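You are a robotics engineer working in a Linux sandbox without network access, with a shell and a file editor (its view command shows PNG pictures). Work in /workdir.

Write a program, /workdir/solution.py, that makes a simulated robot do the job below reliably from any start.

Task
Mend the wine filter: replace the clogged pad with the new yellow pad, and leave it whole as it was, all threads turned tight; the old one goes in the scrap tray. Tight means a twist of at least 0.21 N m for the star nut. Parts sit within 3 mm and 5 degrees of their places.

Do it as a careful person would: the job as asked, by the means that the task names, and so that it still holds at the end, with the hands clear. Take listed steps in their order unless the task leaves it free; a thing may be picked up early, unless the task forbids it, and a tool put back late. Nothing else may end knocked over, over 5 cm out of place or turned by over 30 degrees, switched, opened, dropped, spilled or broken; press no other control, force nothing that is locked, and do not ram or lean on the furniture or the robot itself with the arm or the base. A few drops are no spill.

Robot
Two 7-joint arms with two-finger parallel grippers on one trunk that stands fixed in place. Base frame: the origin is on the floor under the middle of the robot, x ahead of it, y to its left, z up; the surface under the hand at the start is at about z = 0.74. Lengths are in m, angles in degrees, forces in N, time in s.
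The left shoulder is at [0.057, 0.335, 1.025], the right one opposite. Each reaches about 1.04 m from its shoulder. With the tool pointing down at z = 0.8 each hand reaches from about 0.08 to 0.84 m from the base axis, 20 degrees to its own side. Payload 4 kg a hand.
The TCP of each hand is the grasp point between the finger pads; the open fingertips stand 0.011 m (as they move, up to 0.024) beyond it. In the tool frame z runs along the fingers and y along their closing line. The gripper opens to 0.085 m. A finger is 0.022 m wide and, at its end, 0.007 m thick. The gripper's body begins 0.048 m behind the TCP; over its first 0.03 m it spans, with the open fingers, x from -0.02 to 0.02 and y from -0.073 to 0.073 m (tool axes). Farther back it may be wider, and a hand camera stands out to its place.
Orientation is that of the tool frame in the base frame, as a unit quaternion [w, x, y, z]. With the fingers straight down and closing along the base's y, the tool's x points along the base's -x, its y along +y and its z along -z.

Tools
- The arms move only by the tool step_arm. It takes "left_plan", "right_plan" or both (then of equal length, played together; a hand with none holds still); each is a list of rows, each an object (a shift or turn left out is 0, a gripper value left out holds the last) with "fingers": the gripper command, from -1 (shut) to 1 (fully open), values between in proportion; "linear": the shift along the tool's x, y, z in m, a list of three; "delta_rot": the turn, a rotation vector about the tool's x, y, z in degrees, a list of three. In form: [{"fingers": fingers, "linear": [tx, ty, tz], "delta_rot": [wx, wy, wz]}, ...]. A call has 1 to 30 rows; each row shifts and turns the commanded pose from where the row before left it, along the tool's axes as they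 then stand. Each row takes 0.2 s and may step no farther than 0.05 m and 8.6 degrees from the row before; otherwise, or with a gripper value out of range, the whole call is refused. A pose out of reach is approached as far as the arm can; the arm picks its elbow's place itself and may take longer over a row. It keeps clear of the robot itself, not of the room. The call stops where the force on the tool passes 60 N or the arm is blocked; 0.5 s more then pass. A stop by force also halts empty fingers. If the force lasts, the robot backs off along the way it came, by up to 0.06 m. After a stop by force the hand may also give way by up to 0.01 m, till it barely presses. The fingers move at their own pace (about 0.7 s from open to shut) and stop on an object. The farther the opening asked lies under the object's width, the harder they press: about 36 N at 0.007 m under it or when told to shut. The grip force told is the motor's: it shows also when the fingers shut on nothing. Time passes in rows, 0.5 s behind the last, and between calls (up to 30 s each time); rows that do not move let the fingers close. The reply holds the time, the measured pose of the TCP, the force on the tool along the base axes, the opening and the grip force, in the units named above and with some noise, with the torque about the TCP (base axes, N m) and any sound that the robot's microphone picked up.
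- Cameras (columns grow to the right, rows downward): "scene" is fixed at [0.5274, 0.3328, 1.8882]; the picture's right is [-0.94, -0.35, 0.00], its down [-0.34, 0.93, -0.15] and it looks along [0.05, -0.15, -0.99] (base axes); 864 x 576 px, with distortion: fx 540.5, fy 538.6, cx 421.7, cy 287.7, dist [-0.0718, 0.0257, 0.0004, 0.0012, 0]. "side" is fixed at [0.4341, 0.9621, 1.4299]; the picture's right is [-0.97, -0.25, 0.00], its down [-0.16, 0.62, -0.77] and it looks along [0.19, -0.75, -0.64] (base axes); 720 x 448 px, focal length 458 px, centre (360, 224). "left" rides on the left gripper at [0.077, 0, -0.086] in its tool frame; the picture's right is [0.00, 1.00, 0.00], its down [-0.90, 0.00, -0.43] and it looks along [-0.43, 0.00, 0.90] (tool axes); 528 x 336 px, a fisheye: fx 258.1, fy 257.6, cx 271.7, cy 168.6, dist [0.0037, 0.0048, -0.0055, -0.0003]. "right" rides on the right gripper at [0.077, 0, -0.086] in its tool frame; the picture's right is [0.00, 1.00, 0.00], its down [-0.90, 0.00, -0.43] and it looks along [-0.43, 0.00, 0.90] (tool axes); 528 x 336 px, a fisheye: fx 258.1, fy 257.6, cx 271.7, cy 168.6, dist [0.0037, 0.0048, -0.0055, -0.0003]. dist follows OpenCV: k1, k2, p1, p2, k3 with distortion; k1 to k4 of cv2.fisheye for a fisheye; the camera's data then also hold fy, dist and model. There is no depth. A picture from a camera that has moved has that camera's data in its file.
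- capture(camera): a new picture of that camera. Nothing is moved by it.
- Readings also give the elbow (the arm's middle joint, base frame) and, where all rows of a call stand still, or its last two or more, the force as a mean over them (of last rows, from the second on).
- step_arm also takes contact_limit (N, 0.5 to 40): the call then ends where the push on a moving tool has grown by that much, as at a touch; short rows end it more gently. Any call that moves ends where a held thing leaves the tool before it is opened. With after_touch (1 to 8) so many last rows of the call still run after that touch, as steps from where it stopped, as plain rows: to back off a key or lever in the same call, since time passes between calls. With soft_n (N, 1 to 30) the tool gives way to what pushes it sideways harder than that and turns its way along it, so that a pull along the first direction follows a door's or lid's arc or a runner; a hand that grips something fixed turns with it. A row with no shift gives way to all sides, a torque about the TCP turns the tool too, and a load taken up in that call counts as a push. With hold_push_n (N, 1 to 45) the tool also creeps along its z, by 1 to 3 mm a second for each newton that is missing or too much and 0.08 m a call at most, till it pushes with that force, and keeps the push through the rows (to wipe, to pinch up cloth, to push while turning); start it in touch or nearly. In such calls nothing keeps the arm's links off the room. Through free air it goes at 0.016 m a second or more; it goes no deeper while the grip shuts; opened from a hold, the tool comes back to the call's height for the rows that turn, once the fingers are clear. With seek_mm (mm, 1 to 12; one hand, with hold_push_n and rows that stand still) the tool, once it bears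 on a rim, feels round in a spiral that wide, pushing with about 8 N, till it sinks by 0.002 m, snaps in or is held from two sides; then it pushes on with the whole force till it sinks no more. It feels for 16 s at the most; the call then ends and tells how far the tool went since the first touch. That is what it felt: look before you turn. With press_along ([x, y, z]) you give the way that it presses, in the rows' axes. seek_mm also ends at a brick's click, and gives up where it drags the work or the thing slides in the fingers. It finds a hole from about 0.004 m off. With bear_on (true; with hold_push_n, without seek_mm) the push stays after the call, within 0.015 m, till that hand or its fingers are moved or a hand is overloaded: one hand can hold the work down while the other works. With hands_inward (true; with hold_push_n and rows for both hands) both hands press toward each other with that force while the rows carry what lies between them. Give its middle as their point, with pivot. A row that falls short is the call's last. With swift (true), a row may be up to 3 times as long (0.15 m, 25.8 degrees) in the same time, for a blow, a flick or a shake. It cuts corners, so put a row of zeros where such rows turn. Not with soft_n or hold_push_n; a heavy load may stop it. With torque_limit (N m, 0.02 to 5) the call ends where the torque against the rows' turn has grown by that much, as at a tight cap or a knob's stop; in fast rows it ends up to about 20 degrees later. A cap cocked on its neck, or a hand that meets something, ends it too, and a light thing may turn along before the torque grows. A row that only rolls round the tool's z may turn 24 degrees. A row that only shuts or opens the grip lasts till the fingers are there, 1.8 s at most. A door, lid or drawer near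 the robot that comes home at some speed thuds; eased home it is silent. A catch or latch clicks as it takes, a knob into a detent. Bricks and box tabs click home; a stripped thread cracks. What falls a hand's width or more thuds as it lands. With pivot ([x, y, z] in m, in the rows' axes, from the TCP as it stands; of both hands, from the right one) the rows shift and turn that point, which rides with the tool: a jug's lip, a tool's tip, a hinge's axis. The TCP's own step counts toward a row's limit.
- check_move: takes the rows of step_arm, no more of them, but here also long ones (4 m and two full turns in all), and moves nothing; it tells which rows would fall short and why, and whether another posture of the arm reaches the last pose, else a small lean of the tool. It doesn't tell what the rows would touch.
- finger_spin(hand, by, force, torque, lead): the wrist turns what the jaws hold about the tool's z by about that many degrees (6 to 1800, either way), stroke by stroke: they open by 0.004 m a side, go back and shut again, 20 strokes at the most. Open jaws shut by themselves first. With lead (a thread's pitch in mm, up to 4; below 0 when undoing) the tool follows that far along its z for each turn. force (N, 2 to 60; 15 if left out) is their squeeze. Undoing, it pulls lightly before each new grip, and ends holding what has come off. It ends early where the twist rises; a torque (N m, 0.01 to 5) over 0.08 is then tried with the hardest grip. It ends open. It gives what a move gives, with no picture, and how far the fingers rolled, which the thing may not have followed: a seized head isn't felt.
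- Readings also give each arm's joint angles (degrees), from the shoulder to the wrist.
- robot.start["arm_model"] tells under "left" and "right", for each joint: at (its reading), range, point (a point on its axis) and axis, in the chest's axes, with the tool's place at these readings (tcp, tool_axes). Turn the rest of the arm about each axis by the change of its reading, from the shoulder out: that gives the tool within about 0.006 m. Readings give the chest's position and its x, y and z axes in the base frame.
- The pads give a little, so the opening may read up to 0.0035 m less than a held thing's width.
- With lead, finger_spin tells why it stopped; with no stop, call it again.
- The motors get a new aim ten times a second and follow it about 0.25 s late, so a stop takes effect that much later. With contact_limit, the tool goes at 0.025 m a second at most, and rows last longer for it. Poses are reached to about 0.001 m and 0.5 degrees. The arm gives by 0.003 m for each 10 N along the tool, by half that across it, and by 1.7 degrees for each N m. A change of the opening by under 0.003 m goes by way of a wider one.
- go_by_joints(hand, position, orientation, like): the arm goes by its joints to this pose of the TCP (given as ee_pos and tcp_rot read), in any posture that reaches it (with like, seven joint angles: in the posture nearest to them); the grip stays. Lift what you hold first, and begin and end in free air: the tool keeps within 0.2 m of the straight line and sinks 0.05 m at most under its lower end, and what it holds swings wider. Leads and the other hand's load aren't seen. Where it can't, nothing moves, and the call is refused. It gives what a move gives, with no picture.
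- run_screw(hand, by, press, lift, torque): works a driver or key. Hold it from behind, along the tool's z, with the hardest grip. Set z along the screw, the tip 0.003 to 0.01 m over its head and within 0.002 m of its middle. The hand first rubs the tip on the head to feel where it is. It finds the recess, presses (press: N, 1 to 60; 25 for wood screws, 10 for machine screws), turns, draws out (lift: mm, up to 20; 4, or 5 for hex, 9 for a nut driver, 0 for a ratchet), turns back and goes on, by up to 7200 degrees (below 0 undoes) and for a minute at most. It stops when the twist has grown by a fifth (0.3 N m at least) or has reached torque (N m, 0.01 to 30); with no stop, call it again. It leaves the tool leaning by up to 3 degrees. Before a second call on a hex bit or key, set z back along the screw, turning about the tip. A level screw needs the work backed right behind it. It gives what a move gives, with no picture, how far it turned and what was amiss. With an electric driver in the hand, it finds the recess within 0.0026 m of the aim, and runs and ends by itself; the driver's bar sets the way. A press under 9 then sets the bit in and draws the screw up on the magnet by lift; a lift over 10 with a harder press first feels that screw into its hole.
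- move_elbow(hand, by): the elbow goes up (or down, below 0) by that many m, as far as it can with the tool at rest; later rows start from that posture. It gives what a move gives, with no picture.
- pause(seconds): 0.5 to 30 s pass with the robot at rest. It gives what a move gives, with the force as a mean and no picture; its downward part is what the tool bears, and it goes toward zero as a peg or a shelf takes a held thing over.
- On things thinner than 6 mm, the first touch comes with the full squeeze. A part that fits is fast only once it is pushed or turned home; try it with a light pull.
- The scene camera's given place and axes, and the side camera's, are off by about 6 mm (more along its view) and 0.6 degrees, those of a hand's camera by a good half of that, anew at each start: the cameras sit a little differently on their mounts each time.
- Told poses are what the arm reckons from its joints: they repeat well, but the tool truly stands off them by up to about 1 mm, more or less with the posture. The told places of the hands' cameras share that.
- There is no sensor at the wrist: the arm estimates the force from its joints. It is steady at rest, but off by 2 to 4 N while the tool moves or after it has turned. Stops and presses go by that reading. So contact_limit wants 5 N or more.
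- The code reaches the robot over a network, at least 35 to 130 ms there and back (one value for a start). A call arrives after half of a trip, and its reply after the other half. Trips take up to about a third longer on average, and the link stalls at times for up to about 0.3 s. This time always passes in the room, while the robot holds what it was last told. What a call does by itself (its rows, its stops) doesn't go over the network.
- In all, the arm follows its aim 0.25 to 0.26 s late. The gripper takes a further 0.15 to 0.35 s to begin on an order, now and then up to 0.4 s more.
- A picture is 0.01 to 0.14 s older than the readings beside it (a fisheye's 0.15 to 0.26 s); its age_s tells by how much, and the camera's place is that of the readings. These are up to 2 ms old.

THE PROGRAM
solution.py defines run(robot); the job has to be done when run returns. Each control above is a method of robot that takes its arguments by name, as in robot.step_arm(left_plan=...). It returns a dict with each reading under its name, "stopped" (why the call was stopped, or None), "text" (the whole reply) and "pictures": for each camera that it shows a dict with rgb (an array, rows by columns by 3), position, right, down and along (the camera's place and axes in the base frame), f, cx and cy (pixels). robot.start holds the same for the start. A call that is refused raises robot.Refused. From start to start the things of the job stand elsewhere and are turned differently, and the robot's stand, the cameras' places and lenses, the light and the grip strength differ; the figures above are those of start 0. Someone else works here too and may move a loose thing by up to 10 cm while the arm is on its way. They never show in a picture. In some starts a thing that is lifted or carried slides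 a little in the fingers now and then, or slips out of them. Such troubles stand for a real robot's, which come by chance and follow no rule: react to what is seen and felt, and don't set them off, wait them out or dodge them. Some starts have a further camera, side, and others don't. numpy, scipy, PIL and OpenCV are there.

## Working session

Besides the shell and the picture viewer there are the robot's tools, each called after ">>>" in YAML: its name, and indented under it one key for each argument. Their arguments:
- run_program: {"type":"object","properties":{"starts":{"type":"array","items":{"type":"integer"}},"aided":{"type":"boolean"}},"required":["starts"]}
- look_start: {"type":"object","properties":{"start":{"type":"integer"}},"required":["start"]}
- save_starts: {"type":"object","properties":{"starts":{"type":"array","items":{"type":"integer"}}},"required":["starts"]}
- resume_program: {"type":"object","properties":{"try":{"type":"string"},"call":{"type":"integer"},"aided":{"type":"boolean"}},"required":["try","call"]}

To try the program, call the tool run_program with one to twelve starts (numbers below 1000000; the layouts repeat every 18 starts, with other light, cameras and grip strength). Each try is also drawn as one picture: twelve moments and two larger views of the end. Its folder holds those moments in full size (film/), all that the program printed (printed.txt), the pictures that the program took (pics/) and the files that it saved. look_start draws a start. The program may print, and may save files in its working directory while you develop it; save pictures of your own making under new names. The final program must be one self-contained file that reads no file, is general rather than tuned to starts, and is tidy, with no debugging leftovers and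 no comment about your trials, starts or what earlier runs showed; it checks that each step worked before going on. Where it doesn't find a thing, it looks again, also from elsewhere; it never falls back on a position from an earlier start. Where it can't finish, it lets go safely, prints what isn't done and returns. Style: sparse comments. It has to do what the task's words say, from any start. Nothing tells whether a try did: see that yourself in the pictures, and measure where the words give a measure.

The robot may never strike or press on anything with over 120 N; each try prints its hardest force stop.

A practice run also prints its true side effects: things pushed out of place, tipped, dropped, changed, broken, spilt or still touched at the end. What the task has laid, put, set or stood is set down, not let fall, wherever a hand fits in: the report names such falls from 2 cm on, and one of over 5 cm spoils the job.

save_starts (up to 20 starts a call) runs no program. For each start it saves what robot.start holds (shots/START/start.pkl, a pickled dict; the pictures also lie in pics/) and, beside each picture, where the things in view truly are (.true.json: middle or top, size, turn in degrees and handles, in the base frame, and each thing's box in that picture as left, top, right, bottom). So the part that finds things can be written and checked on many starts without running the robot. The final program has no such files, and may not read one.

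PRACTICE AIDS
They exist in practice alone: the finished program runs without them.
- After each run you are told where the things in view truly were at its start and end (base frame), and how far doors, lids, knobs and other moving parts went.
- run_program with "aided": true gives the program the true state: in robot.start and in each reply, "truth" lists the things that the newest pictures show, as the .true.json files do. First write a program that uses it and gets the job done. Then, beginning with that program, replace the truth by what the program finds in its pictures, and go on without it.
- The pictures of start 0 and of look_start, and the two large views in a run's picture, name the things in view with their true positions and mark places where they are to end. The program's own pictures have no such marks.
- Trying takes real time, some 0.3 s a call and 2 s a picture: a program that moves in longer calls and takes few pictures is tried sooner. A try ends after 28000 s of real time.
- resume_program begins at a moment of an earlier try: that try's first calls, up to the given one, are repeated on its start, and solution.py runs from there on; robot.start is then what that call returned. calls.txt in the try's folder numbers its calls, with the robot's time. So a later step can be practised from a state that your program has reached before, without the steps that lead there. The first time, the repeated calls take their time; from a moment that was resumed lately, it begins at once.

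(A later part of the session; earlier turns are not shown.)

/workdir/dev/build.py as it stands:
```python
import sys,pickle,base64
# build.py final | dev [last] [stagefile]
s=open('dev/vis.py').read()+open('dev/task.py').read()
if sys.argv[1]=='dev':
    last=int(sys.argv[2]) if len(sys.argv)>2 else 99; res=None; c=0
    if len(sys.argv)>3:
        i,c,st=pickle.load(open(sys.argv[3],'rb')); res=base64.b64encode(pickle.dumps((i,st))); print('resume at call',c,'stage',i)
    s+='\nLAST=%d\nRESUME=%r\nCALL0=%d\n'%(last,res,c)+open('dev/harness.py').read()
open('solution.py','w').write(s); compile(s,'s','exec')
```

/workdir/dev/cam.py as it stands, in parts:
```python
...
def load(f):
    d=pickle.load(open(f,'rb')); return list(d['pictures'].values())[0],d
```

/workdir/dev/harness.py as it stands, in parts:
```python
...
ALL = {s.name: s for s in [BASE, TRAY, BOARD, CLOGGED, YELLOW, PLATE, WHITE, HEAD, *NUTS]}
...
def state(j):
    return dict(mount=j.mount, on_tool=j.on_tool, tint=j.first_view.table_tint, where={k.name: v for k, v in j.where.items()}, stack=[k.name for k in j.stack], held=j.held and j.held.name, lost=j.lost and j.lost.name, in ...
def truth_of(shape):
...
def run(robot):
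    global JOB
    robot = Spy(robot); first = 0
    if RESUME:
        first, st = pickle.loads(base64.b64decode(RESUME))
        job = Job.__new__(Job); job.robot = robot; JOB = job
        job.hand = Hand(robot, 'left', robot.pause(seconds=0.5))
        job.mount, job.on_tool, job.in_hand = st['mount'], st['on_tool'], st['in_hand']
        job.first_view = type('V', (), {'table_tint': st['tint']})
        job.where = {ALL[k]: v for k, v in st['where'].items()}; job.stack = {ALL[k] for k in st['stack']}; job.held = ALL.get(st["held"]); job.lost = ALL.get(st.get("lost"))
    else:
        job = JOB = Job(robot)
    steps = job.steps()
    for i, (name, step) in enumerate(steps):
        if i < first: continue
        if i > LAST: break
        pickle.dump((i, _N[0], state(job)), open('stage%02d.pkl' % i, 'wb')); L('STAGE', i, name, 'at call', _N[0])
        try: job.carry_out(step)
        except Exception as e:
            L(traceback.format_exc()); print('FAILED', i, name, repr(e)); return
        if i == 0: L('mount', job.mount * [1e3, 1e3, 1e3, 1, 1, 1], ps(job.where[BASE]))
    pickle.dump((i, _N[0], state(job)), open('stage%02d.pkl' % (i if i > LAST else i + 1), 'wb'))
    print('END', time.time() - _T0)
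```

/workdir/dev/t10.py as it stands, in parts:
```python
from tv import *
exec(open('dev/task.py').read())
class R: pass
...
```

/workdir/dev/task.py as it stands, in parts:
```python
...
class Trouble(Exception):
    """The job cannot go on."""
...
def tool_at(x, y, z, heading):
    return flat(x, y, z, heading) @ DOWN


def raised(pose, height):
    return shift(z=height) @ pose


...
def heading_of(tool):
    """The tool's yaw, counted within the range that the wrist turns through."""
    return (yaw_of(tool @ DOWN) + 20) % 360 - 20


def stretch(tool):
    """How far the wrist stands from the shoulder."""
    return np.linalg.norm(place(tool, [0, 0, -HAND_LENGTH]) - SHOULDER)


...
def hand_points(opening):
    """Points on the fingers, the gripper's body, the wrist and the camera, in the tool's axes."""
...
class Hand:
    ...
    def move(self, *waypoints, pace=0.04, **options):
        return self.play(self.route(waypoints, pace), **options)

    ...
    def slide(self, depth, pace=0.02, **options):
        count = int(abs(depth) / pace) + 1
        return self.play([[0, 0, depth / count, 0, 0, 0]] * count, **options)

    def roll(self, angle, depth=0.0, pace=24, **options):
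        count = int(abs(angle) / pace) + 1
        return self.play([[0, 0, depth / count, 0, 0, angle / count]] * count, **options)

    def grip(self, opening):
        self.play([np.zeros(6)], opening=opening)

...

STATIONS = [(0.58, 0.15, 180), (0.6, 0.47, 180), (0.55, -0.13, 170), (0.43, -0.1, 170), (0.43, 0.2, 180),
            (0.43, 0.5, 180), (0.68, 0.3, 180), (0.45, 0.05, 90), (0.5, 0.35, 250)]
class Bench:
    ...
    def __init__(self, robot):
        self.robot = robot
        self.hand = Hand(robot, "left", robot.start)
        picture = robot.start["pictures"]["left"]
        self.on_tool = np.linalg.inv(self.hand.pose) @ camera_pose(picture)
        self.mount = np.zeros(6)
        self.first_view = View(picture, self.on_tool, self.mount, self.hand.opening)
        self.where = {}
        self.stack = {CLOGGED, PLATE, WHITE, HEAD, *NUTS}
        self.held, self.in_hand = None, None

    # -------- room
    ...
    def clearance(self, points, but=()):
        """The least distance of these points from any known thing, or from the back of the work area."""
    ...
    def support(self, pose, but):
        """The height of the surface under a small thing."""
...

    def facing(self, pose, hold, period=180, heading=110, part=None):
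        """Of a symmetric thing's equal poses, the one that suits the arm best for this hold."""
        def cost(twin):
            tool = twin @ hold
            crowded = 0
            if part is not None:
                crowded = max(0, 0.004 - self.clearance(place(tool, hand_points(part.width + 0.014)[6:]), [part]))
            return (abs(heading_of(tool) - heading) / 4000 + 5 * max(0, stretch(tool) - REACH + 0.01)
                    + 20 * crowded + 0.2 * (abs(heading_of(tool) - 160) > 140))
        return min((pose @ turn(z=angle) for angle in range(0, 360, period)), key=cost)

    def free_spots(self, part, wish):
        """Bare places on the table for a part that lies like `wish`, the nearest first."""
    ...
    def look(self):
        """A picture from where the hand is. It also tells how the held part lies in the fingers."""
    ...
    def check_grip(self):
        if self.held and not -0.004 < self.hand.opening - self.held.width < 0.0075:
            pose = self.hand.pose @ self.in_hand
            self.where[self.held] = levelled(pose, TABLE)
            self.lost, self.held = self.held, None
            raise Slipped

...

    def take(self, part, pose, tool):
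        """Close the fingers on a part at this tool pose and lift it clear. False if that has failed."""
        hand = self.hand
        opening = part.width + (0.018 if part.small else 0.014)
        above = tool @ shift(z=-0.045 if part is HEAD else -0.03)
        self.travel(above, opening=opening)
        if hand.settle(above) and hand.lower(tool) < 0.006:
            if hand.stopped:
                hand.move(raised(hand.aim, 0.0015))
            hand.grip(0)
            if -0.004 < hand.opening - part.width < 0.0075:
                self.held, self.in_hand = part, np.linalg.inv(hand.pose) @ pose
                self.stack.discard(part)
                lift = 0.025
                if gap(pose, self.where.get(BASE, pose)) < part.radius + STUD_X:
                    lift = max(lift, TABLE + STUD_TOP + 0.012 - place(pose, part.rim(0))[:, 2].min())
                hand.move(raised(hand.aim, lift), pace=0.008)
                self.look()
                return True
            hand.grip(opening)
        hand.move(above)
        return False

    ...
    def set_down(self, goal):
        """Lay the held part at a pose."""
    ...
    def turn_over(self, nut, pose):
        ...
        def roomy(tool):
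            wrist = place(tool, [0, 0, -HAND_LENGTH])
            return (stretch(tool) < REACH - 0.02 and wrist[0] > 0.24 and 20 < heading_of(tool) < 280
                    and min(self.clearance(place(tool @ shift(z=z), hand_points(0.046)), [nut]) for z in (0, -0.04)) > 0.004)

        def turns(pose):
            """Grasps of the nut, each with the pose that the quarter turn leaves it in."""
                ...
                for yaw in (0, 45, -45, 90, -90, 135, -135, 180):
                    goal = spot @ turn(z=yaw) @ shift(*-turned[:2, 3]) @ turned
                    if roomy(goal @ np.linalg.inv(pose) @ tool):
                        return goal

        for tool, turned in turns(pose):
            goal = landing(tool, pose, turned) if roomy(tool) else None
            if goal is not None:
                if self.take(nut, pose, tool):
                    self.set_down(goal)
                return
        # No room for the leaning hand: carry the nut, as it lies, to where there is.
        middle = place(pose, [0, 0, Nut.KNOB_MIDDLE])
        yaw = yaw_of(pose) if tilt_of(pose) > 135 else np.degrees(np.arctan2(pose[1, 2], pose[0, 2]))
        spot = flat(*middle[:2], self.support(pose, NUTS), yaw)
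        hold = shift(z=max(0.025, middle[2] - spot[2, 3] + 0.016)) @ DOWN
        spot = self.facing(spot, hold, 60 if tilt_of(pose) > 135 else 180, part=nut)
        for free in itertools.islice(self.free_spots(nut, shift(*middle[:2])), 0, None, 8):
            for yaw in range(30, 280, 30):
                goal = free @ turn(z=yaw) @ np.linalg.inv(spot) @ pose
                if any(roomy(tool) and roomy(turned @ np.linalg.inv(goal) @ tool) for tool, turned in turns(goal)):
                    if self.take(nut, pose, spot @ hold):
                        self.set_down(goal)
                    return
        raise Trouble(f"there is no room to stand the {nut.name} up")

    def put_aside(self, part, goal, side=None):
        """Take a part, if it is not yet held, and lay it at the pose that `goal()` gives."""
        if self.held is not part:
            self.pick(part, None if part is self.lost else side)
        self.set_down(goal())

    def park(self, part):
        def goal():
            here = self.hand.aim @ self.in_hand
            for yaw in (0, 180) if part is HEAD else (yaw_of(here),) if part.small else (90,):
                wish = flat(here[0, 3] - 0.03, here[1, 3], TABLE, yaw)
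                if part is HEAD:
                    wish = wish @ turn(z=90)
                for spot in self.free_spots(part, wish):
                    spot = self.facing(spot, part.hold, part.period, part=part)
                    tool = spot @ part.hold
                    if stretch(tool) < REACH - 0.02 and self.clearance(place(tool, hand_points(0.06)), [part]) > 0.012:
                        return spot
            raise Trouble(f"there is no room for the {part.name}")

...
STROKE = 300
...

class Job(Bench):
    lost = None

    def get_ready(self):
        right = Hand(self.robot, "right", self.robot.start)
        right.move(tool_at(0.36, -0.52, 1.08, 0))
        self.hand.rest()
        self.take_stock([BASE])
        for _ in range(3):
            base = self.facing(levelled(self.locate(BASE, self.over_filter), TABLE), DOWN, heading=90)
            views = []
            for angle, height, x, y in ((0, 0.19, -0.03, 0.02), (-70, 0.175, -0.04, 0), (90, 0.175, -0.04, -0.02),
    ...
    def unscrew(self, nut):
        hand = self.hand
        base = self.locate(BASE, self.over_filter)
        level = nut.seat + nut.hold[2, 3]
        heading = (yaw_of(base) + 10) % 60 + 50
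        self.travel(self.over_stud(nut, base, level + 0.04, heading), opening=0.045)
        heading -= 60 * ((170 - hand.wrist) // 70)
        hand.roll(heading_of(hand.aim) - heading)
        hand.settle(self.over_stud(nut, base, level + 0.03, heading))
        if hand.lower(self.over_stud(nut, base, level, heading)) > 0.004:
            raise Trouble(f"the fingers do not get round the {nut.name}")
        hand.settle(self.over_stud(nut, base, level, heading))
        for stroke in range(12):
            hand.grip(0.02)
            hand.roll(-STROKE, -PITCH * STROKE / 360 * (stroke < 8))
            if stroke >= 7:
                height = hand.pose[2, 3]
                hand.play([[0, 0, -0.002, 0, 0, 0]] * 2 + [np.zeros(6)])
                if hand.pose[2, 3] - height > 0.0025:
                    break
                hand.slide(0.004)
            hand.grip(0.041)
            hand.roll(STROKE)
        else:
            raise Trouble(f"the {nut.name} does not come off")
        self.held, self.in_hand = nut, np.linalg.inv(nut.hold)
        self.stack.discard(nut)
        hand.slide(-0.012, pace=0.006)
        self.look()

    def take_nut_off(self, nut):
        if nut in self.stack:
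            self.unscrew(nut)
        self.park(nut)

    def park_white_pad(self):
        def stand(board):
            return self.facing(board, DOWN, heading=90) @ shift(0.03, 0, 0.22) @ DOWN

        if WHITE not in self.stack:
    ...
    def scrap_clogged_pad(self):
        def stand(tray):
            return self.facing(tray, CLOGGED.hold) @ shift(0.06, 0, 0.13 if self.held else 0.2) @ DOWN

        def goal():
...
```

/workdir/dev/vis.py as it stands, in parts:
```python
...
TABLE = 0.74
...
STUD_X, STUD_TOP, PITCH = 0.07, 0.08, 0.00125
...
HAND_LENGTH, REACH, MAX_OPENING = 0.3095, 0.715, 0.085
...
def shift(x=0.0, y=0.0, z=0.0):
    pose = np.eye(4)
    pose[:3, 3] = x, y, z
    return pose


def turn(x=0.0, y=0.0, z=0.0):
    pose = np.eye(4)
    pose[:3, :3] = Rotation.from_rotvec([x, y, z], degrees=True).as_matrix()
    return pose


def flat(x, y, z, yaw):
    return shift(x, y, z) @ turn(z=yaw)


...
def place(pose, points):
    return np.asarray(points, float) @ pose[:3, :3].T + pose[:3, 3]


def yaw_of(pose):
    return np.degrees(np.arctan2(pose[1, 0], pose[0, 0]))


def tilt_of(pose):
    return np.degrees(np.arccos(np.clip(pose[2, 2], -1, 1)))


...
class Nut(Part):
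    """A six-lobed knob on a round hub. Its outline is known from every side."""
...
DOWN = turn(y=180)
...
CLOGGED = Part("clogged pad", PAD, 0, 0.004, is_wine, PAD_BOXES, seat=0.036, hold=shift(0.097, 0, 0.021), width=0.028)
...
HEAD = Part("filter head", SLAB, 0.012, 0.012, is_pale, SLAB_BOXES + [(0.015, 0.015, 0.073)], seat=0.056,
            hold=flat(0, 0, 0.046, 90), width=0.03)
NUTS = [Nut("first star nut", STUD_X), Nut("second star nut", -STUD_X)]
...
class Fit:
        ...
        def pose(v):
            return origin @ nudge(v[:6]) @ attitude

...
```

```bash
cd /workdir && awk '/^STAGE 2/,0' runs/011_start7/log.txt | cut -c1-150 | head -32; grep -l finger_spin runs/*/calls.txt; grep -h -i "spin" runs/00[1-7]*/printed.txt | cut -c1-300 | head -20
```

```text
STAGE 2 take off the second nut at call 66
  #67 move<travel<locate t156/299 (595.4 118.2 952.6|61.44 t0.2) j7 97 F[-0.5  1.4  2.2] T0.06 w42.4/0  
  #68 rest<look<locate<unscrew t157/301 (595.2 118.5 952.5|61.59 t0.3) j7 97 F[-0.8  1.7  2.7] T0.12 w42.4/0  
  #69 capture
    spot filter base (595.5 117.9 740.0|61.28 t0.0) n78 sh1.00 exp (595.5 118.4 740.0|61.33 t0.0) [([0.583, 0.125, 0.78], -119.0, 0)]
  #70 move<travel<unscrew t159/304 (562.3 57.3 882.5|61.59 t0.3) j7 90 F[-1.2  0.   0.9] T-0.05 w45.6/0  
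  #71 roll<unscrew<take_nut_off t161/306 (561.8 56.0 882.5|1.15 t0.2) j7 128 F[-2.1 -1.4  2.9] T0.06 w45.6/0  
  #72 move<settle<unscrew t162/307 (561.0 55.9 871.5|1.15 t0.2) j7 127 F[-1.7 -0.7  2.3] T-0.05 w45.6/0  
  #73 move<settle<unscrew t162/307 (562.2 56.4 871.0|1.15 t0.1) j7 127 F[-2.2 -1.7  2.3] T-0.03 w45.6/0  
  #74 move<settle<unscrew t163/308 (562.5 56.5 868.8|1.72 t0.2) j7 127 F[-2.4  0.3  2.5] T0.06 w45.6/0  
  #75 move<lower<unscrew t165/310 (561.2 56.1 839.4|1.15 t0.1) j7 126 F[ 0.9 -0.7 -0.8] T0.00 w45.6/0  
  #76 move<settle<unscrew t166/312 (561.3 56.1 839.6|1.15 t0.1) j7 126 F[ 0.7 -0.2 -1.1] T0.01 w45.6/0  
  #77 grip<unscrew<take_nut_off t168/316 (561.3 56.7 839.5|1.15 t0.5) j7 127 F[ 0.5 -1.6  1.3] T0.00 w28.3/34  
  #78 roll<unscrew<take_nut_off t173/331 (560.5 57.2 840.3|-58.57 t0.2) j7 -114 F[-0.8  3.5 -2.2] T-0.04 w28.3/34  
  #79 grip<unscrew<take_nut_off t174/332 (561.1 56.4 840.8|-58.82 t0.3) j7 -113 F[ 1.2  0.7 -1.4] T-0.25 w41.3/0  
  #80 roll<unscrew<take_nut_off t179/338 (561.1 56.6 841.0|1.15 t0.3) j7 117 F[ 0.4 -2.   0.4] T-0.03 w41.5/0  
  #81 grip<unscrew<take_nut_off t180/342 (561.4 57.0 840.7|1.15 t0.3) j7 117 F[-0.7 -2.1  0.9] T0.01 w28.3/34  
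  #82 roll<unscrew<take_nut_off t185/357 (560.3 57.5 841.5|-58.51 t0.2) j7 -117 F[ 3.5  4.2 -1.6] T-0.11 w28.3/34  
  #83 grip<unscrew<take_nut_off t187/360 (560.7 56.5 841.5|-58.51 t0.2) j7 -118 F[ 2.3 -0.8 -1.6] T-0.16 w41.5/0  
  #84 roll<unscrew<take_nut_off t192/365 (561.7 56.5 841.7|1.38 t0.1) j7 115 F[-0.1 -1.8  0.2] T-0.14 w41.5/0  
  #85 grip<unscrew<take_nut_off t193/369 (561.7 56.8 841.7|1.49 t0.1) j7 115 F[ 2.2 -1.4  0.9] T-0.22 w28.3/34  
  #86 roll<unscrew<take_nut_off t198/384 (560.5 57.2 842.4|-58.41 t0.1) j7 -114 F[-0.1  3.4 -2.6] T-0.14 w28.3/34  
  #87 grip<unscrew<take_nut_off t200/388 (560.5 57.1 842.5|-58.15 t0.1) j7 -114 F[-0.1 -0.2  0.1] T-0.21 w41.3/0  
  #88 roll<unscrew<take_nut_off t205/394 (561.3 56.7 843.0|1.38 t0.1) j7 117 F[-1.1 -2.4 -0.5] T-0.05 w41.3/0  
  #89 grip<unscrew<take_nut_off t206/398 (561.3 56.7 843.0|1.38 t0.0) j7 117 F[-0.8 -2.1  0.4] T0.03 w28.3/34  
  #90 roll<unscrew<take_nut_off t211/415 (560.5 57.3 843.9|-58.51 t0.1) j7 -117 F[ 0.2  3.9 -1.2] T-0.17 w28.3/34  
  #91 grip<unscrew<take_nut_off t213/418 (561.5 56.1 844.3|-58.67 t0.1) j7 -117 F[-0.8 -0.1 -3.4] T-0.17 w41.5/0  
  #92 roll<unscrew<take_nut_off t218/423 (562.3 56.8 844.4|1.15 t0.3) j7 116 F[-0.2 -0.6 -0.8] T0.17 w41.5/0  
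  #93 grip<unscrew<take_nut_off t220/428 (562.0 57.0 844.1|1.38 t0.2) j7 115 F[ 3.2 -0.1 -0.2] T0.16 w28.3/34  
  #94 roll<unscrew<take_nut_off t224/443 (560.7 56.9 845.1|-58.41 t0.1) j7 -114 F[ 0.8  3.4 -3.4] T-0.12 w28.3/35  
  #95 grip<unscrew<take_nut_off t226/447 (561.4 55.9 845.6|-58.92 t0.1) j7 -114 F[ 1.4 -0.9 -0.3] T-0.07 w41.5/0  
  #96 roll<unscrew<take_nut_off t230/452 (561.6 56.6 845.9|1.03 t0.1) j7 118 F[ 0.  -1.   0.4] T-0.24 w41.5/0  
runs/003_start16/calls.txt
spin t 40.5 left [0.6171, 0.2551, 0.8418] [-1.000e-01 -0.000e+00 -1.254e+02] F [-0.5, -2.7, 5.5] T [0.78, -0.42, 0.18] w 0.0488 0.0 None [] ['fingers rolled: -360.0', 'strokes: 3']
spin t 82.0 left [0.6173, 0.2553, 0.8436] [ 1.000e-01 -0.000e+00 -1.255e+02] F [-0.1, -2.6, 5.1] T [0.65, -0.34, 0.22] w 0.0488 0.0 None [] ['fingers rolled: -360.0', 'strokes: 4']
spin t 124.0 left [0.6172, 0.255, 0.8454] [  -0.     0.6 -125.3] F [-0.5, -2.7, 5.2] T [0.76, -0.38, 0.07] w 0.0488 0.0 None [] ['fingers rolled: -360.0', 'strokes: 4']
spin t 165.1 left [0.6174, 0.2549, 0.8476] [  -0.4    1.1 -125.3] F [0.8, -3.2, 6.5] T [0.68, -0.14, 0.15] w 0.0488 0.0 None [] ['fingers rolled: -360.0', 'strokes: 4']
```

```bash
cd /workdir && sed -n 408,432p dev/task.py && python3 - <<'E'
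import re
s=open('dev/task.py').read()
# decisive pull test, height kept by measurement
a=s.index("        for stroke in range(12):\n            hand.grip(0.02)")
b=s.index("        self.held, self.in_hand = nut, np.linalg.inv(nut.hold)")
s=s[:a]+'''        for stroke in range(12):
            hand.grip(0.02)
            rise = PITCH * STROKE / 360 * (stroke < 8)
            hand.roll(-STROKE, -rise)
            level += rise
            if stroke >= 7 and self.pulls_off():
                break
            hand.grip(0.041)
            hand.roll(STROKE, hand.pose[2, 3] - TABLE - level)
        else:
            raise Trouble(f"the {nut.name} does not come off")
'''+s[b:]
s=s.replace('''        self.stack.discard(nut)
        hand.slide(-0.012, pace=0.006)
        self.look()
''','''        self.stack.discard(nut)
        hand.slide(-0.008, pace=0.006)
        self.look()

    def pulls_off(self):
        """Pull lightly on the nut in the fingers. If its thread holds it, go back."""
        hand, start = self.hand, self.hand.pose
        hand.slide(-0.01, pace=0.001, contact_limit=7)
        if not hand.stopped or hand.pose[2, 3] - start[2, 3] > 0.005:
            return True
        hand.move(raised(hand.aim, start[2, 3] - hand.aim[2, 3]))
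        return False
''')
s=s.replace('''            return self.facing(tray, CLOGGED.hold) @ shift(0.06, 0, 0.13 if self.held else 0.2) @ DOWN
''','''            return tool_at(tray[0, 3] - 0.05, tray[1, 3] + 0.27, TABLE + 0.24, 180)
''')
open('dev/task.py','w').write(s)
E
```

```text
        hand.move(above)
        return False

    def pick(self, part, side=None):
        def grasped(pose):
            if side is not None:
                return nearest_twin(pose, side)
            return self.facing(pose, part.hold, part.period, part=part)

        def stand(pose):
            if part.small:
                spot = shift(*place(pose, [0, 0, 0.013])) @ turn(z=yaw_of(pose)) @ shift(z=-0.013)
                return raised(self.facing(spot, part.hold, 60, part=part) @ part.hold, 0.06)
            return raised(grasped(pose) @ part.hold, 0.085) @ shift(x=0.025)

        for _ in range(5):
            if part in self.stack:
                self.travel(stand(self.on_filter(part, self.where[BASE])))
                pose = self.spot(part, self.look(), self.on_filter(part, self.where[BASE]))
                if pose is None:
                    self.locate(BASE, self.over_filter)
                    continue
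            else:
                pose = self.locate(part, stand)
            if part.small and tilt_of(pose) > 45:
```

```bash
cd /workdir && python3 - <<'E'
s=open('dev/task.py').read()
def rep(a,b,n=1):
    global s
    assert s.count(a)>=1,a
    s=s.replace(a,b)
rep('''        self.held, self.in_hand = None, None
''','''        self.held, self.in_hand, self.girth = None, None, 0
        self.lost = None
''')
rep('''class Job(Bench):
    lost = None

''','''class Job(Bench):
''')
rep('''    def facing(self, pose, hold, period=180, heading=110, part=None):
        """Of a symmetric thing's equal poses, the one that suits the arm best for this hold."""
        def cost(twin):
            tool = twin @ hold
            crowded = 0
            if part is not None:
                crowded = max(0, 0.004 - self.clearance(place(tool, hand_points(part.width + 0.014)[6:]), [part]))
            return (abs(heading_of(tool) - heading) / 4000 + 5 * max(0, stretch(tool) - REACH + 0.01)
                    + 20 * crowded + 0.2 * (abs(heading_of(tool) - 160) > 140))
        return min((pose @ turn(z=angle) for angle in range(0, 360, period)), key=cost)
''','''    def awkwardness(self, tool, heading=110, part=None, width=None):
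        """How badly a tool pose suits the arm, and the fingers if they are to take a part there."""
        crowded = 0
        if part is not None:
            points = hand_points((width or part.width) + PLAY)[0 if part.small else 6:]
            crowded = max(0, 0.004 - self.clearance(place(tool, points), [part]))
        return (abs(heading_of(tool) - heading) / 4000 + 5 * max(0, stretch(tool) - REACH + 0.01)
                + 20 * crowded + 0.2 * (abs(heading_of(tool) - 160) > 140))

    def facing(self, pose, hold, period=180, heading=110, part=None):
        """Of a symmetric thing's equal poses, the one that suits the arm best for this hold."""
        twins = [pose @ turn(z=angle) for angle in range(0, 360, period)]
        return min(twins, key=lambda twin: self.awkwardness(twin @ hold, heading, part))
''')
rep('''        if self.held and not -0.004 < self.hand.opening - self.held.width < 0.0075:
''','''        if self.held and self.hand.opening < self.girth - 0.0065:
''')
rep('''    def take(self, part, pose, tool):''','''    def take(self, part, pose, tool, width=None):''')
rep('''        opening = part.width + (0.018 if part.small else 0.014)
''','''        width = width or part.width
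        opening = width + PLAY
''')
rep('''            if -0.004 < hand.opening - part.width < 0.0075:
                self.held, self.in_hand = part, np.linalg.inv(hand.pose) @ pose
''','''            if abs(hand.opening - width) < 0.007:
                self.held, self.in_hand, self.girth = part, np.linalg.inv(hand.pose) @ pose, hand.opening
''')
rep('''        self.held, self.in_hand = nut, np.linalg.inv(nut.hold)
''','''        self.held, self.in_hand, self.girth = nut, np.linalg.inv(nut.hold), nut.width
''')
rep('''STATIONS = [''','''PLAY = 0.014
STATIONS = [''')
a=s.index("        # No room for the leaning hand")
b=s.index("    def put_aside(")
s=s[:a]+'''        # No room for the leaning hand: carry the nut, as it lies, to where there is.
        tool, width = min(self.grasps_from_above(pose), key=lambda g: self.awkwardness(g[0], 110, nut, g[1]) - g[1])
        on_table = raised(pose, TABLE - self.support(pose, NUTS))
        for spot in itertools.islice(self.free_spots(nut, shift(*pose[:2, 3])), 0, None, 8):
            for yaw in range(0, 360, 30):
                goal = shift(*spot[:2, 3]) @ turn(z=yaw) @ shift(*-pose[:2, 3]) @ on_table
                if roomy(goal @ np.linalg.inv(pose) @ tool) and any(
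                        roomy(leaning) and roomy(turned @ np.linalg.inv(goal) @ leaning) for leaning, turned in turns(goal)):
                    if self.take(nut, pose, tool, width):
                        self.set_down(goal)
                    return
        raise Trouble(f"there is no room to stand the {nut.name} up")

    def grasps_from_above(self, pose):
        """The tool poses at which a toppled nut can be taken, each with its width there."""
        if tilt_of(pose) > 135:
            ways = [(0.013, yaw_of(pose) + k, 0.0285) for k in range(0, 360, 60)]
        else:
            yaw = np.degrees(np.arctan2(pose[1, 2], pose[0, 2]))
            ways = [(along, yaw + angle + back, width) for back in (0, 180)
                    for along, angle, width in ((Nut.KNOB_MIDDLE, 0, 0.033), (0.013, 90, 0.026), (0, 0, 0.0175))]
        height = self.support(pose, NUTS) + 0.027
        return [(tool_at(*place(pose, [0, 0, along])[:2], height, heading), width) for along, heading, width in ways]

'''+s[b:]
rep('''                if self.take(nut, pose, tool):
                    self.set_down(goal)
                return
''','''                if self.take(nut, pose, tool, 0.032):
                    self.set_down(goal)
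                return
''')
rep('''            for yaw in (0, 180) if part is HEAD else (yaw_of(here),) if part.small else (90,):
                wish = flat(here[0, 3] - 0.03, here[1, 3], TABLE, yaw)
                if part is HEAD:
                    wish = wish @ turn(z=90)
                for spot in self.free_spots(part, wish):
                    spot = self.facing(spot, part.hold, part.period, part=part)
                    tool = spot @ part.hold
                    if stretch(tool) < REACH - 0.02 and self.clearance(place(tool, hand_points(0.06)), [part]) > 0.012:
                        return spot
''','''            wish = flat(here[0, 3] - 0.03, here[1, 3], TABLE, yaw_of(here) if part.small else 90)
            for spot in self.free_spots(part, wish):
                spot = self.facing(spot, part.hold, part.period, part=part)
                tool = spot @ part.hold
                if stretch(tool) < REACH - 0.02 and self.clearance(place(tool, hand_points(0.06)), [part]) > 0.012:
                    return spot
''')
open('dev/task.py','w').write(s)
h=open('dev/harness.py').read()
h=h.replace("in_hand=j.in_hand)","in_hand=j.in_hand, girth=j.girth)").replace('job.lost = ALL.get(st.get("lost"))','job.lost = ALL.get(st.get("lost")); job.girth = st.get("girth", job.hand.opening)')
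open('dev/harness.py','w').write(h)
open('dev/build.py','w').write('''import sys,pickle,base64
# build.py final | dev [last] [stagefile | capturefile stage]
s=open('dev/vis.py').read()+open('dev/task.py').read()
if sys.argv[1]=='dev':
    last=int(sys.argv[2]) if len(sys.argv)>2 else 99; res=None; c=0
    if len(sys.argv)>3:
        d=pickle.load(open(sys.argv[3],'rb'))
        i,c,st=(int(sys.argv[4]),int(sys.argv[3][-7:-4]),d['state']) if isinstance(d,dict) else d
        res=base64.b64encode(pickle.dumps((i,st))); print('resume at call',c,'stage',i)
    s+='\\nLAST=%d\\nRESUME=%r\\nCALL0=%d\\n'%(last,res,c)+open('dev/harness.py').read()
    import os
    if os.environ.get('X'): s+=open(os.environ['X']).read()
open('solution.py','w').write(s); compile(s,'s','exec')
''')
E
python3 dev/build.py dev 11
```

```text
(no output)
```

>>> run_program:
  starts: [16,0,2,5,12,7]
  aided: true

```text
start 16: the program ran to its end; ended at 632 s after 377 calls; force stops 0; side effects: fi middle is still touched; picture: runs/012_start16/film.png
truly, at the start (base frame, m): filter base middle [0.596, 0.187, 0.78], turned -96.0 degrees; yellow pad middle [0.569, 0.474, 0.764], turned -87.0 degrees; red filter plate middle [0.61, 0.186, 0.786], turned -96.0 degrees; white pad middle [0.61, 0.186, 0.794], turned -96.0 degrees; filter head middle [0.61, 0.186, 0.832], turned -96.0 degrees; star nut middle [0.618, 0.256, 0.821], turned -96.0 degrees; star nut middle [0.602, 0.116, 0.821], turned -96.0 degrees; clogged pad middle [0.61, 0.186, 0.778], turned -96.0 degrees; scrap top [0.625, -0.152, 0.744], turned -68.0 degrees; scrap tray middle [0.625, -0.152, 0.751], turned -68.0 degrees
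truly, at the end (base frame, m): filter base middle [0.597, 0.188, 0.78], turned -96.0 degrees; yellow pad middle [0.611, 0.186, 0.778], turned -96.0 degrees; red filter plate middle [0.677, 0.471, 0.973], turned 0.0 degrees; white pad middle [0.705, 0.48, 0.764], turned -87.0 degrees; filter head middle [0.393, 0.111, 0.776], turned -90.0 degrees; star nut middle [0.467, 0.271, 0.753], turned -96.0 degrees; star nut middle [0.517, 0.01, 0.753], turned -96.0 degrees; clogged pad middle [0.628, -0.154, 0.746], turned -68.0 degrees; scrap top [0.625, -0.152, 0.744], turned -68.0 degrees; pad board middle [0.644, 0.478, 0.751], turned -87.0 degrees; muslin middle [0.4, -0.533, 0.759], its own corners [[0.305, -0.573, 0.741], [0.348, -0.5, 0.741], [0.453, -0.508, 0.741], [0.394, -0.604, 0.742]], 23% lying open; blue glass cloth middle [0.576, -0.557, 0.76], its own corners [[0.573, -0.56, 0.741], [0.62, -0.44, 0.758], [0.628, -0.485, 0.771], [0.477, -0.613, 0.741]], 22% lying open
FAILED 8 fit the red plate Trouble('the filter base cannot be made out')

start 0: the program ran to its end; ended at 546 s after 324 calls; force stops 0; side effects: fi middle is still touched; picture: runs/012_start0/film.png
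truly, at the start (base frame, m): filter base middle [0.699, 0.195, 0.78], turned -96.0 degrees; yellow pad middle [0.582, 0.49, 0.764], turned -87.0 degrees; red filter plate middle [0.713, 0.193, 0.786], turned -96.0 degrees; white pad middle [0.713, 0.193, 0.794], turned -96.0 degrees; filter head middle [0.713, 0.193, 0.832], turned -96.0 degrees; star nut middle [0.719, 0.263, 0.821], turned -96.0 degrees; star nut middle [0.706, 0.124, 0.821], turned -96.0 degrees; clogged pad middle [0.713, 0.193, 0.778], turned -96.0 degrees; scrap top [0.624, -0.158, 0.744], turned -98.0 degrees; scrap tray middle [0.624, -0.158, 0.751], turned -98.0 degrees
truly, at the end (base frame, m): filter base middle [0.699, 0.195, 0.78], turned -96.0 degrees; yellow pad middle [0.713, 0.194, 0.778], turned -96.0 degrees; red filter plate middle [0.528, 0.423, 0.967], turned 70.0 degrees; white pad middle [0.717, 0.499, 0.764], turned -87.0 degrees; filter head middle [0.433, 0.191, 0.776], turned -90.0 degrees; star nut middle [0.567, 0.261, 0.753], turned -95.0 degrees; star nut middle [0.557, 0.151, 0.753], turned -96.0 degrees; clogged pad middle [0.617, -0.156, 0.746], turned -98.0 degrees; scrap top [0.625, -0.158, 0.744], turned -98.0 degrees; pad board middle [0.656, 0.494, 0.751], turned -87.0 degrees; muslin middle [0.4, -0.533, 0.759], its own corners [[0.305, -0.573, 0.741], [0.348, -0.5, 0.741], [0.453, -0.509, 0.741], [0.394, -0.604, 0.742]], 23% lying open; blue glass cloth middle [0.575, -0.557, 0.76], its own corners [[0.573, -0.56, 0.741], [0.619, -0.44, 0.758], [0.627, -0.485, 0.771], [0.477, -0.613, 0.741]], 22% lying open
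FAILED 8 fit the red plate Trouble('the filter base cannot be made out')

start 2: the program ran to its end; ended at 629 s after 376 calls; force stops 0; side effects: fi middle is still touched; picture: runs/012_start2/film.png
truly, at the start (base frame, m): filter base middle [0.526, 0.166, 0.78], turned -55.0 degrees; yellow pad middle [0.558, 0.487, 0.764], turned -89.0 degrees; red filter plate middle [0.537, 0.174, 0.786], turned -55.0 degrees; white pad middle [0.537, 0.174, 0.794], turned -55.0 degrees; filter head middle [0.537, 0.174, 0.832], turned -55.0 degrees; star nut middle [0.497, 0.231, 0.821], turned -55.0 degrees; star nut middle [0.578, 0.117, 0.821], turned -55.0 degrees; clogged pad middle [0.537, 0.174, 0.778], turned -55.0 degrees; scrap top [0.572, -0.155, 0.744], turned -69.0 degrees; scrap tray middle [0.572, -0.155, 0.751], turned -69.0 degrees
truly, at the end (base frame, m): filter base middle [0.526, 0.166, 0.78], turned -55.0 degrees; yellow pad middle [0.538, 0.174, 0.778], turned -55.0 degrees; red filter plate middle [0.679, 0.471, 0.973], turned 0.0 degrees; white pad middle [0.694, 0.489, 0.764], turned -89.0 degrees; filter head middle [0.403, 0.47, 0.776], turned 90.0 degrees; star nut middle [0.415, 0.289, 0.753], turned 6.0 degrees; star nut middle [0.445, 0.04, 0.753], turned -54.0 degrees; clogged pad middle [0.572, -0.159, 0.746], turned -69.0 degrees; scrap top [0.572, -0.156, 0.744], turned -69.0 degrees; pad board middle [0.633, 0.488, 0.751], turned -89.0 degrees; muslin middle [0.35, -0.533, 0.759], its own corners [[0.255, -0.573, 0.741], [0.298, -0.5, 0.741], [0.403, -0.508, 0.741], [0.344, -0.604, 0.742]], 23% lying open; blue glass cloth middle [0.526, -0.557, 0.76], its own corners [[0.523, -0.56, 0.741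], [0.57, -0.44, 0.758], [0.578, -0.485, 0.771], [0.427, -0.613, 0.741]], 22% lying open
FAILED 8 fit the red plate Trouble('the filter base cannot be made out')

start 5: the program ran to its end; ended at 500 s after 300 calls; force stops 0; side effects: fi middle is still touched; picture: runs/012_start5/film.png
truly, at the start (base frame, m): filter base middle [0.644, 0.177, 0.78], turned -112.0 degrees; yellow pad middle [0.609, 0.46, 0.764], turned -87.0 degrees; red filter plate middle [0.656, 0.172, 0.786], turned -112.0 degrees; white pad middle [0.656, 0.172, 0.794], turned -112.0 degrees; filter head middle [0.656, 0.172, 0.832], turned -112.0 degrees; star nut middle [0.682, 0.237, 0.821], turned -112.0 degrees; star nut middle [0.631, 0.107, 0.821], turned -112.0 degrees; clogged pad middle [0.656, 0.172, 0.778], turned -112.0 degrees; scrap top [0.625, -0.166, 0.744], turned -108.0 degrees; scrap tray middle [0.625, -0.166, 0.751], turned -108.0 degrees; pad board middle [0.684, 0.464, 0.751], turned -87.0 degrees
truly, at the end (base frame, m): filter base middle [0.644, 0.177, 0.78], turned -112.0 degrees; yellow pad middle [0.657, 0.172, 0.778], turned -112.0 degrees; red filter plate middle [0.758, 0.3, 0.967], turned 0.0 degrees; white pad middle [0.745, 0.468, 0.764], turned -87.0 degrees; filter head middle [0.404, 0.13, 0.776], turned -90.0 degrees; star nut middle [0.526, 0.259, 0.753], turned -51.0 degrees; star nut middle [0.547, 0.019, 0.753], turned -52.0 degrees; clogged pad middle [0.621, -0.158, 0.746], turned -108.0 degrees; scrap top [0.625, -0.167, 0.744], turned -108.0 degrees; pad board middle [0.684, 0.464, 0.751], turned -87.0 degrees; muslin middle [0.4, -0.533, 0.759], its own corners [[0.305, -0.573, 0.741], [0.348,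 -0.5, 0.741], [0.453, -0.508, 0.741], [0.394, -0.604, 0.742]], 23% lying open; wine filter leaflet middle [0.966, 0.196, 0.873], turned -91.0 degrees; blue glass cloth middle [0.576, -0.557, 0.76], its own corners [[0.573, -0.56, 0.741], [0.62, -0.44, 0.758], [0.628, -0.485, 0.771], [0.477, -0.613, 0.741]], 22% lying open
FAILED 8 fit the red plate Trouble('the filter base cannot be made out')

start 12: the program ran to its end; ended at 610 s after 359 calls; force stops 0; side effects: fi middle is still touched; picture: runs/012_start12/film.png
truly, at the start (base frame, m): filter base middle [0.616, 0.153, 0.78], turned -71.0 degrees; yellow pad middle [0.602, 0.496, 0.764], turned -91.0 degrees; red filter plate middle [0.629, 0.158, 0.786], turned -71.0 degrees; white pad middle [0.629, 0.158, 0.794], turned -71.0 degrees; filter head middle [0.629, 0.158, 0.832], turned -71.0 degrees; star nut middle [0.605, 0.224, 0.821], turned -71.0 degrees; star nut middle [0.652, 0.092, 0.821], turned -71.0 degrees; clogged pad middle [0.629, 0.158, 0.778], turned -71.0 degrees; scrap top [0.616, -0.141, 0.744], turned -102.0 degrees; scrap tray middle [0.616, -0.141, 0.751], turned -102.0 degrees
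truly, at the end (base frame, m): filter base middle [0.616, 0.153, 0.78], turned -71.0 degrees; yellow pad middle [0.63, 0.157, 0.778], turned -71.0 degrees; red filter plate middle [0.528, 0.422, 0.97], turned 70.0 degrees; white pad middle [0.738, 0.495, 0.764], turned -90.0 degrees; filter head middle [0.394, 0.2, 0.776], turned -90.0 degrees; star nut middle [0.524, 0.309, 0.753], turned -70.0 degrees; star nut middle [0.506, 0.05, 0.753], turned -70.0 degrees; clogged pad middle [0.615, -0.143, 0.746], turned -102.0 degrees; scrap top [0.617, -0.141, 0.744], turned -102.0 degrees; muslin middle [0.4, -0.533, 0.759], its own corners [[0.305, -0.573, 0.741], [0.348, -0.5, 0.741], [0.453, -0.509, 0.741], [0.394, -0.604, 0.742]], 23% lying open; pad board middle [0.677, 0.495, 0.751], turned -91.0 degrees; blue glass cloth middle [0.575, -0.557, 0.76], its own corners [[0.573, -0.56, 0.741], [0.619, -0.44, 0.758], [0.627, -0.485, 0.771], [0.477, -0.613, 0.741]], 22% lying open
FAILED 8 fit the red plate Trouble('the filter base cannot be made out')

start 7: the program ran to its end; ended at 539 s after 319 calls; force stops 0; side effects: fi middle is still touched; picture: runs/012_start7/film.png
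truly, at the start (base frame, m): filter base middle [0.583, 0.125, 0.78], turned -119.0 degrees; yellow pad middle [0.55, 0.433, 0.764], turned -98.0 degrees; red filter plate middle [0.595, 0.118, 0.786], turned -119.0 degrees; white pad middle [0.595, 0.118, 0.794], turned -119.0 degrees; filter head middle [0.595, 0.118, 0.832], turned -119.0 degrees; star nut middle [0.628, 0.18, 0.821], turned -119.0 degrees; star nut middle [0.562, 0.057, 0.821], turned -119.0 degrees; clogged pad middle [0.595, 0.118, 0.778], turned -119.0 degrees; scrap top [0.549, -0.188, 0.744], turned -87.0 degrees; scrap tray middle [0.549, -0.188, 0.751], turned -87.0 degrees
truly, at the end (base frame, m): filter base middle [0.583, 0.125, 0.78], turned -118.0 degrees; yellow pad middle [0.594, 0.118, 0.778], turned -119.0 degrees; red filter plate middle [0.45, -0.023, 0.943], turned -90.0 degrees; white pad middle [0.684, 0.415, 0.764], turned -98.0 degrees; filter head middle [0.353, 0.14, 0.776], turned -89.0 degrees; star nut middle [0.495, 0.251, 0.753], turned -58.0 degrees; star nut middle [0.455, -0.01, 0.753], turned -58.0 degrees; clogged pad middle [0.552, -0.187, 0.746], turned -87.0 degrees; scrap top [0.55, -0.188, 0.744], turned -87.0 degrees; muslin middle [0.35, -0.583, 0.759], its own corners [[0.255, -0.623, 0.741], [0.298, -0.55, 0.741], [0.403, -0.558, 0.741], [0.344, -0.654, 0.742]], 23% lying open; scrap tray middle [0.55, -0.188, 0.751], turned -87.0 degrees; blue glass cloth middle [0.526, -0.607, 0.76], its own corners [[0.523, -0.61, 0.741], [0.57, -0.49, 0.758], [0.578, -0.535, 0.771], [0.427, -0.663, 0.741]], 22% lying open
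FAILED 8 fit the red plate Trouble('the filter base cannot be made out')
```

```bash
cd /workdir && awk '/^STAGE 7/,0' runs/012_start16/log.txt | cut -c1-200 | head -66
```

```text
STAGE 7 fit the yellow pad at call 198
  #199 move<travel<locate t388/626 (563.1 547.5 867.2|93.00 t0.2) j7 123 F[ 0.1  1.7 -1.2] T-0.10 w42.2/0  
  #200 rest<look<locate<pick t390/626 (563.0 547.0 867.2|93.08 t0.0) j7 123 F[ 0.3  1.1 -1.8] T-0.10 w42.2/0  
  #201 capture
    spot yellow pad (569.1 473.5 762.0|93.16 t0.0) n93 sh1.00 exp (568.0 475.4 762.0|93.00 t0.0) [([0.569, 0.474, 0.764], -87.0, 0)]
  #202 move<travel<take t391/629 (563.8 569.9 813.0|93.08 t0.2) j7 126 F[ 0.1  0.6 -2.9] T-0.10 w42.2/0  
  #203 move<settle<take t392/629 (563.5 569.8 812.7|93.08 t0.0) j7 126 F[ 0.3  0.5 -2.9] T-0.07 w42.2/0  
  #204 move<lower<take t394/631 (562.9 570.2 781.9|93.08 t0.2) j7 127 F[-0.2  0.6  1.6] T0.00 w42.2/0  
  #205 grip<take<pick t395/632 (563.4 570.1 782.1|93.08 t0.0) j7 127 F[-0.1  0.5  0.8] T-0.04 w28.1/35  
  #206 move<take<pick t397/635 (563.4 569.9 806.1|93.08 t0.2) j7 126 F[-0.5  0.4 -0.1] T0.04 w28.1/35  
  #207 rest<look<take<pick t398/636 (563.5 569.9 806.4|93.08 t0.0) j7 126 F[-0.7  0.2 -0.2] T0.02 w28.1/35  
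  #208 capture
    refit yellow pad [ 0.27  0.42  1.45  0.39 -0.13 -0.01] n61 sh1.00  (568.9 473.3 786.9|93.14 t0.3) [([0.568, 0.474, 0.788], -87.0, 0)]
  #209 move<travel<locate t401/641 (616.0 246.9 852.7|84.09 t0.6) j7 99 F[-0.5 -0.1  1.2] T0.08 w28.1/35  
  #210 rest<look<locate<fit_on_studs t403/642 (616.4 247.0 852.8|84.00 t0.6) j7 99 F[-0.3  0.7  1.7] T0.02 w28.1/35  
  #211 capture
    refit yellow pad [ 0.28  0.31  1.27  0.55 -0.25  0.08] n60 sh0.98  (606.8 150.7 833.2|84.09 t0.3) [([0.607, 0.151, 0.835], -96.0, 1)]
    spot filter base (609.5 186.0 740.0|83.74 t0.0) n30 sh1.00 exp (609.6 185.9 740.0|83.87 t0.0) [([0.597, 0.188, 0.78], -96.0, 0)]
  #212 move<fit_on_studs t404/645 (620.0 282.5 850.2|83.84 t0.9) j7 103 F[ 0.1 -0.2  1.3] T0.16 w28.1/35  
  #213 move<settle<fit_on_studs t404/646 (620.1 282.1 842.0|83.84 t0.9) j7 104 F[-0.3  0.   0.6] T0.09 w28.1/35  
  #214 move<fit_on_studs t406/649 (620.1 282.0 828.9|83.84 t0.9) j7 104 F[1.2 0.8 0.4] T-0.08 w28.1/34  
  #215 rest<look<fit_on_studs t407/651 (620.1 282.0 829.0|83.84 t0.9) j7 104 F[0.8 0.9 0.6] T-0.05 w28.1/35  
  #216 capture
    refit yellow pad [0.31 0.33 1.5  0.48 0.02 0.04] n60 sh0.98  (610.5 185.5 809.9|83.96 t0.5) [([0.61, 0.186, 0.811], -96.0, 1)]
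  #217 move<lower<fit_on_studs t410/655 (620.7 281.7 796.1|83.84 t0.8) j7 104 F[-0.9  0.1  5. ] T-0.15 w28.1/35  
  #218 grip<release<fit_on_studs t411/657 (620.6 281.7 796.0|83.84 t0.8) j7 104 F[0. 0. 0.] T-0.05 w41.4/0  
  #219 slide<release<fit_on_studs t412/658 (620.3 281.9 838.3|83.84 t0.6) j7 103 F[-0.3 -0.7 -0.9] T-0.10 w41.4/0  
  #220 move<travel<seated t413/659 (617.2 257.6 878.3|83.84 t0.8) j7 99 F[ 0.5 -0.5 -0.6] T-0.04 w41.4/0  
  #221 rest<look<seated<seated t414/660 (617.2 257.1 877.9|83.84 t0.6) j7 99 F[-0.5 -0.2 -0.9] T-0.02 w41.4/0  
  #222 capture
    seated yellow pad True [([0.611, 0.186, 0.778], -96.0, 0)]
STAGE 8 fit the red plate at call 222
  #223 move<travel<locate t417/664 (342.3 402.9 846.9|90.00 t0.4) j7 119 F[-0.2  0.5  0.3] T0.20 w41.4/0  
  #224 rest<look<locate<pick t418/665 (342.2 402.9 846.9|90.00 t0.4) j7 119 F[-0.3  0.1  0.1] T0.14 w41.4/0  
  #225 capture
    spot red plate (343.4 349.7 740.0|90.19 t0.0) n69 sh0.68 exp (342.5 350.6 740.0|90.00 t0.0) [([0.343, 0.35, 0.746], -90.0, 0)]
  #226 move<travel<take t421/670 (342.3 427.2 791.9|90.49 t0.3) j7 129 F[-0.2 -0.1  0.2] T0.20 w55.5/0  
  #227 move<settle<take t422/670 (342.4 427.1 792.1|90.49 t0.3) j7 129 F[0.1 0.  0. ] T0.20 w55.5/0  
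  #228 move<settle<take t422/671 (343.4 427.4 793.1|90.00 t0.3) j7 128 F[-0.4  0.9  0. ] T0.16 w55.5/0  
  #229 move<lower<take t425/673 (344.3 426.9 764.1|90.16 t0.3) j7 130 F[ 0.  -0.5 -0.8] T-0.27 w55.5/0  
  #230 grip<take<pick t427/674 (344.2 427.0 763.5|90.16 t0.4) j7 130 F[ 0.2 -0.7  1.3] T-0.16 w42.2/35  
  #231 move<take<pick t428/676 (343.6 427.5 788.8|90.00 t0.4) j7 131 F[-0.6 -1.7 -2.2] T-0.39 w42.2/34  
  #232 rest<look<take<pick t429/679 (343.3 427.5 788.5|90.00 t0.4) j7 131 F[-0.6 -2.1 -2.5] T-0.37 w42.2/34  
  #233 capture
    refit red plate [ 0.46  0.6   1.5   0.22  0.22 -0.12] n59 sh1.00  (343.6 350.0 765.7|89.97 t0.2) [([0.343, 0.351, 0.771], -90.0, 0)]
  #234 move<travel<locate t432/685 (615.6 226.6 857.0|84.16 t0.5) j7 96 F[ 0.6 -0.4 -1.5] T-0.18 w42.2/35  
  #235 rest<look<locate<fit_on_studs t434/687 (615.4 227.0 857.2|84.16 t0.5) j7 96 F[ 0.8 -0.2 -1.8] T-0.15 w42.2/35  
  #236 capture
    refit red plate [ 0.42  0.58  1.49  0.3   0.2  -0.11] n58 sh0.98  (607.5 150.0 834.2|84.12 t0.3) [([0.608, 0.15, 0.84], -96.0, 0)]
    spot filter base False exp (609.7 186.1 740.0|83.96 t0.0) [([0.597, 0.188, 0.78], -96.0, 0)]
  #237 move<travel<survey t435/691 (609.7 184.3 989.7|84.09 t0.4) j7 90 F[ 0.3  0.2 -1.6] T-0.27 w42.2/35  
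  #238 rest<look<survey<locate t436/692 (610.0 184.5 989.5|84.09 t0.3) j7 90 F[ 0.5  0.4 -1. ] T-0.31 w42.2/35  
  #239 capture
    refit red plate [ 0.42  0.6   1.5   0.3   0.18 -0.1 ] n51 sh0.86  (602.3 107.4 966.8|84.01 t0.2) [([0.602, 0.108, 0.972], -96.0, 0)]
    spot filter base False exp False [([0.597, 0.188, 0.78], -96.0, 0)]
  #240 move<travel<survey t440/699 (580.2 148.7 988.7|179.66 t0.0) j7 -1 F[ 0.1 -0.8  0.8] T0.11 w42.2/35  
  #241 rest<look<survey<locate t441/700 (580.3 148.8 989.2|179.66 t0.2) j7 -1 F[-0.4 -1.8  0.6] T-0.02 w42.2/35  
  #242 capture
    refit red plate [ 0.37  0.57  1.49  0.47  0.12 -0.02] n56 sh0.95  (658.4 148.1 967.0|179.65 t0.4) [([0.658, 0.148, 0.973], -1.0, 1)]
    spot filter base False exp False [([0.597, 0.188, 0.78], -96.0, 0)]
  #243 move<travel<survey t443/704 (680.4 298.4 989.3|179.89 t0.1) j7 11 F[ 0.  -3.   0.2] T-0.13 w42.2/35  
  #244 rest<look<survey<locate t444/705 (680.2 298.6 989.8|180.00 t0.2) j7 11 F[ 0.8 -2.8 -0.5] T-0.13 w42.2/34  
  #245 capture
    refit red plate [ 0.4   0.56  1.46  0.45  0.14 -0.04] n57 sh0.97  (758.7 298.5 967.6|179.97 t0.3) [([0.758, 0.299, 0.973], 0.0, 1)]
    spot filter base False exp False [([0.597, 0.188, 0.78], -96.0, 0)]
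  #246 move<travel<survey t447/709 (430.4 199.6 989.8|180.00 t0.3) j7 -4 F[ 0.4 -0.5  0.3] T-0.08 w42.2/34  
```

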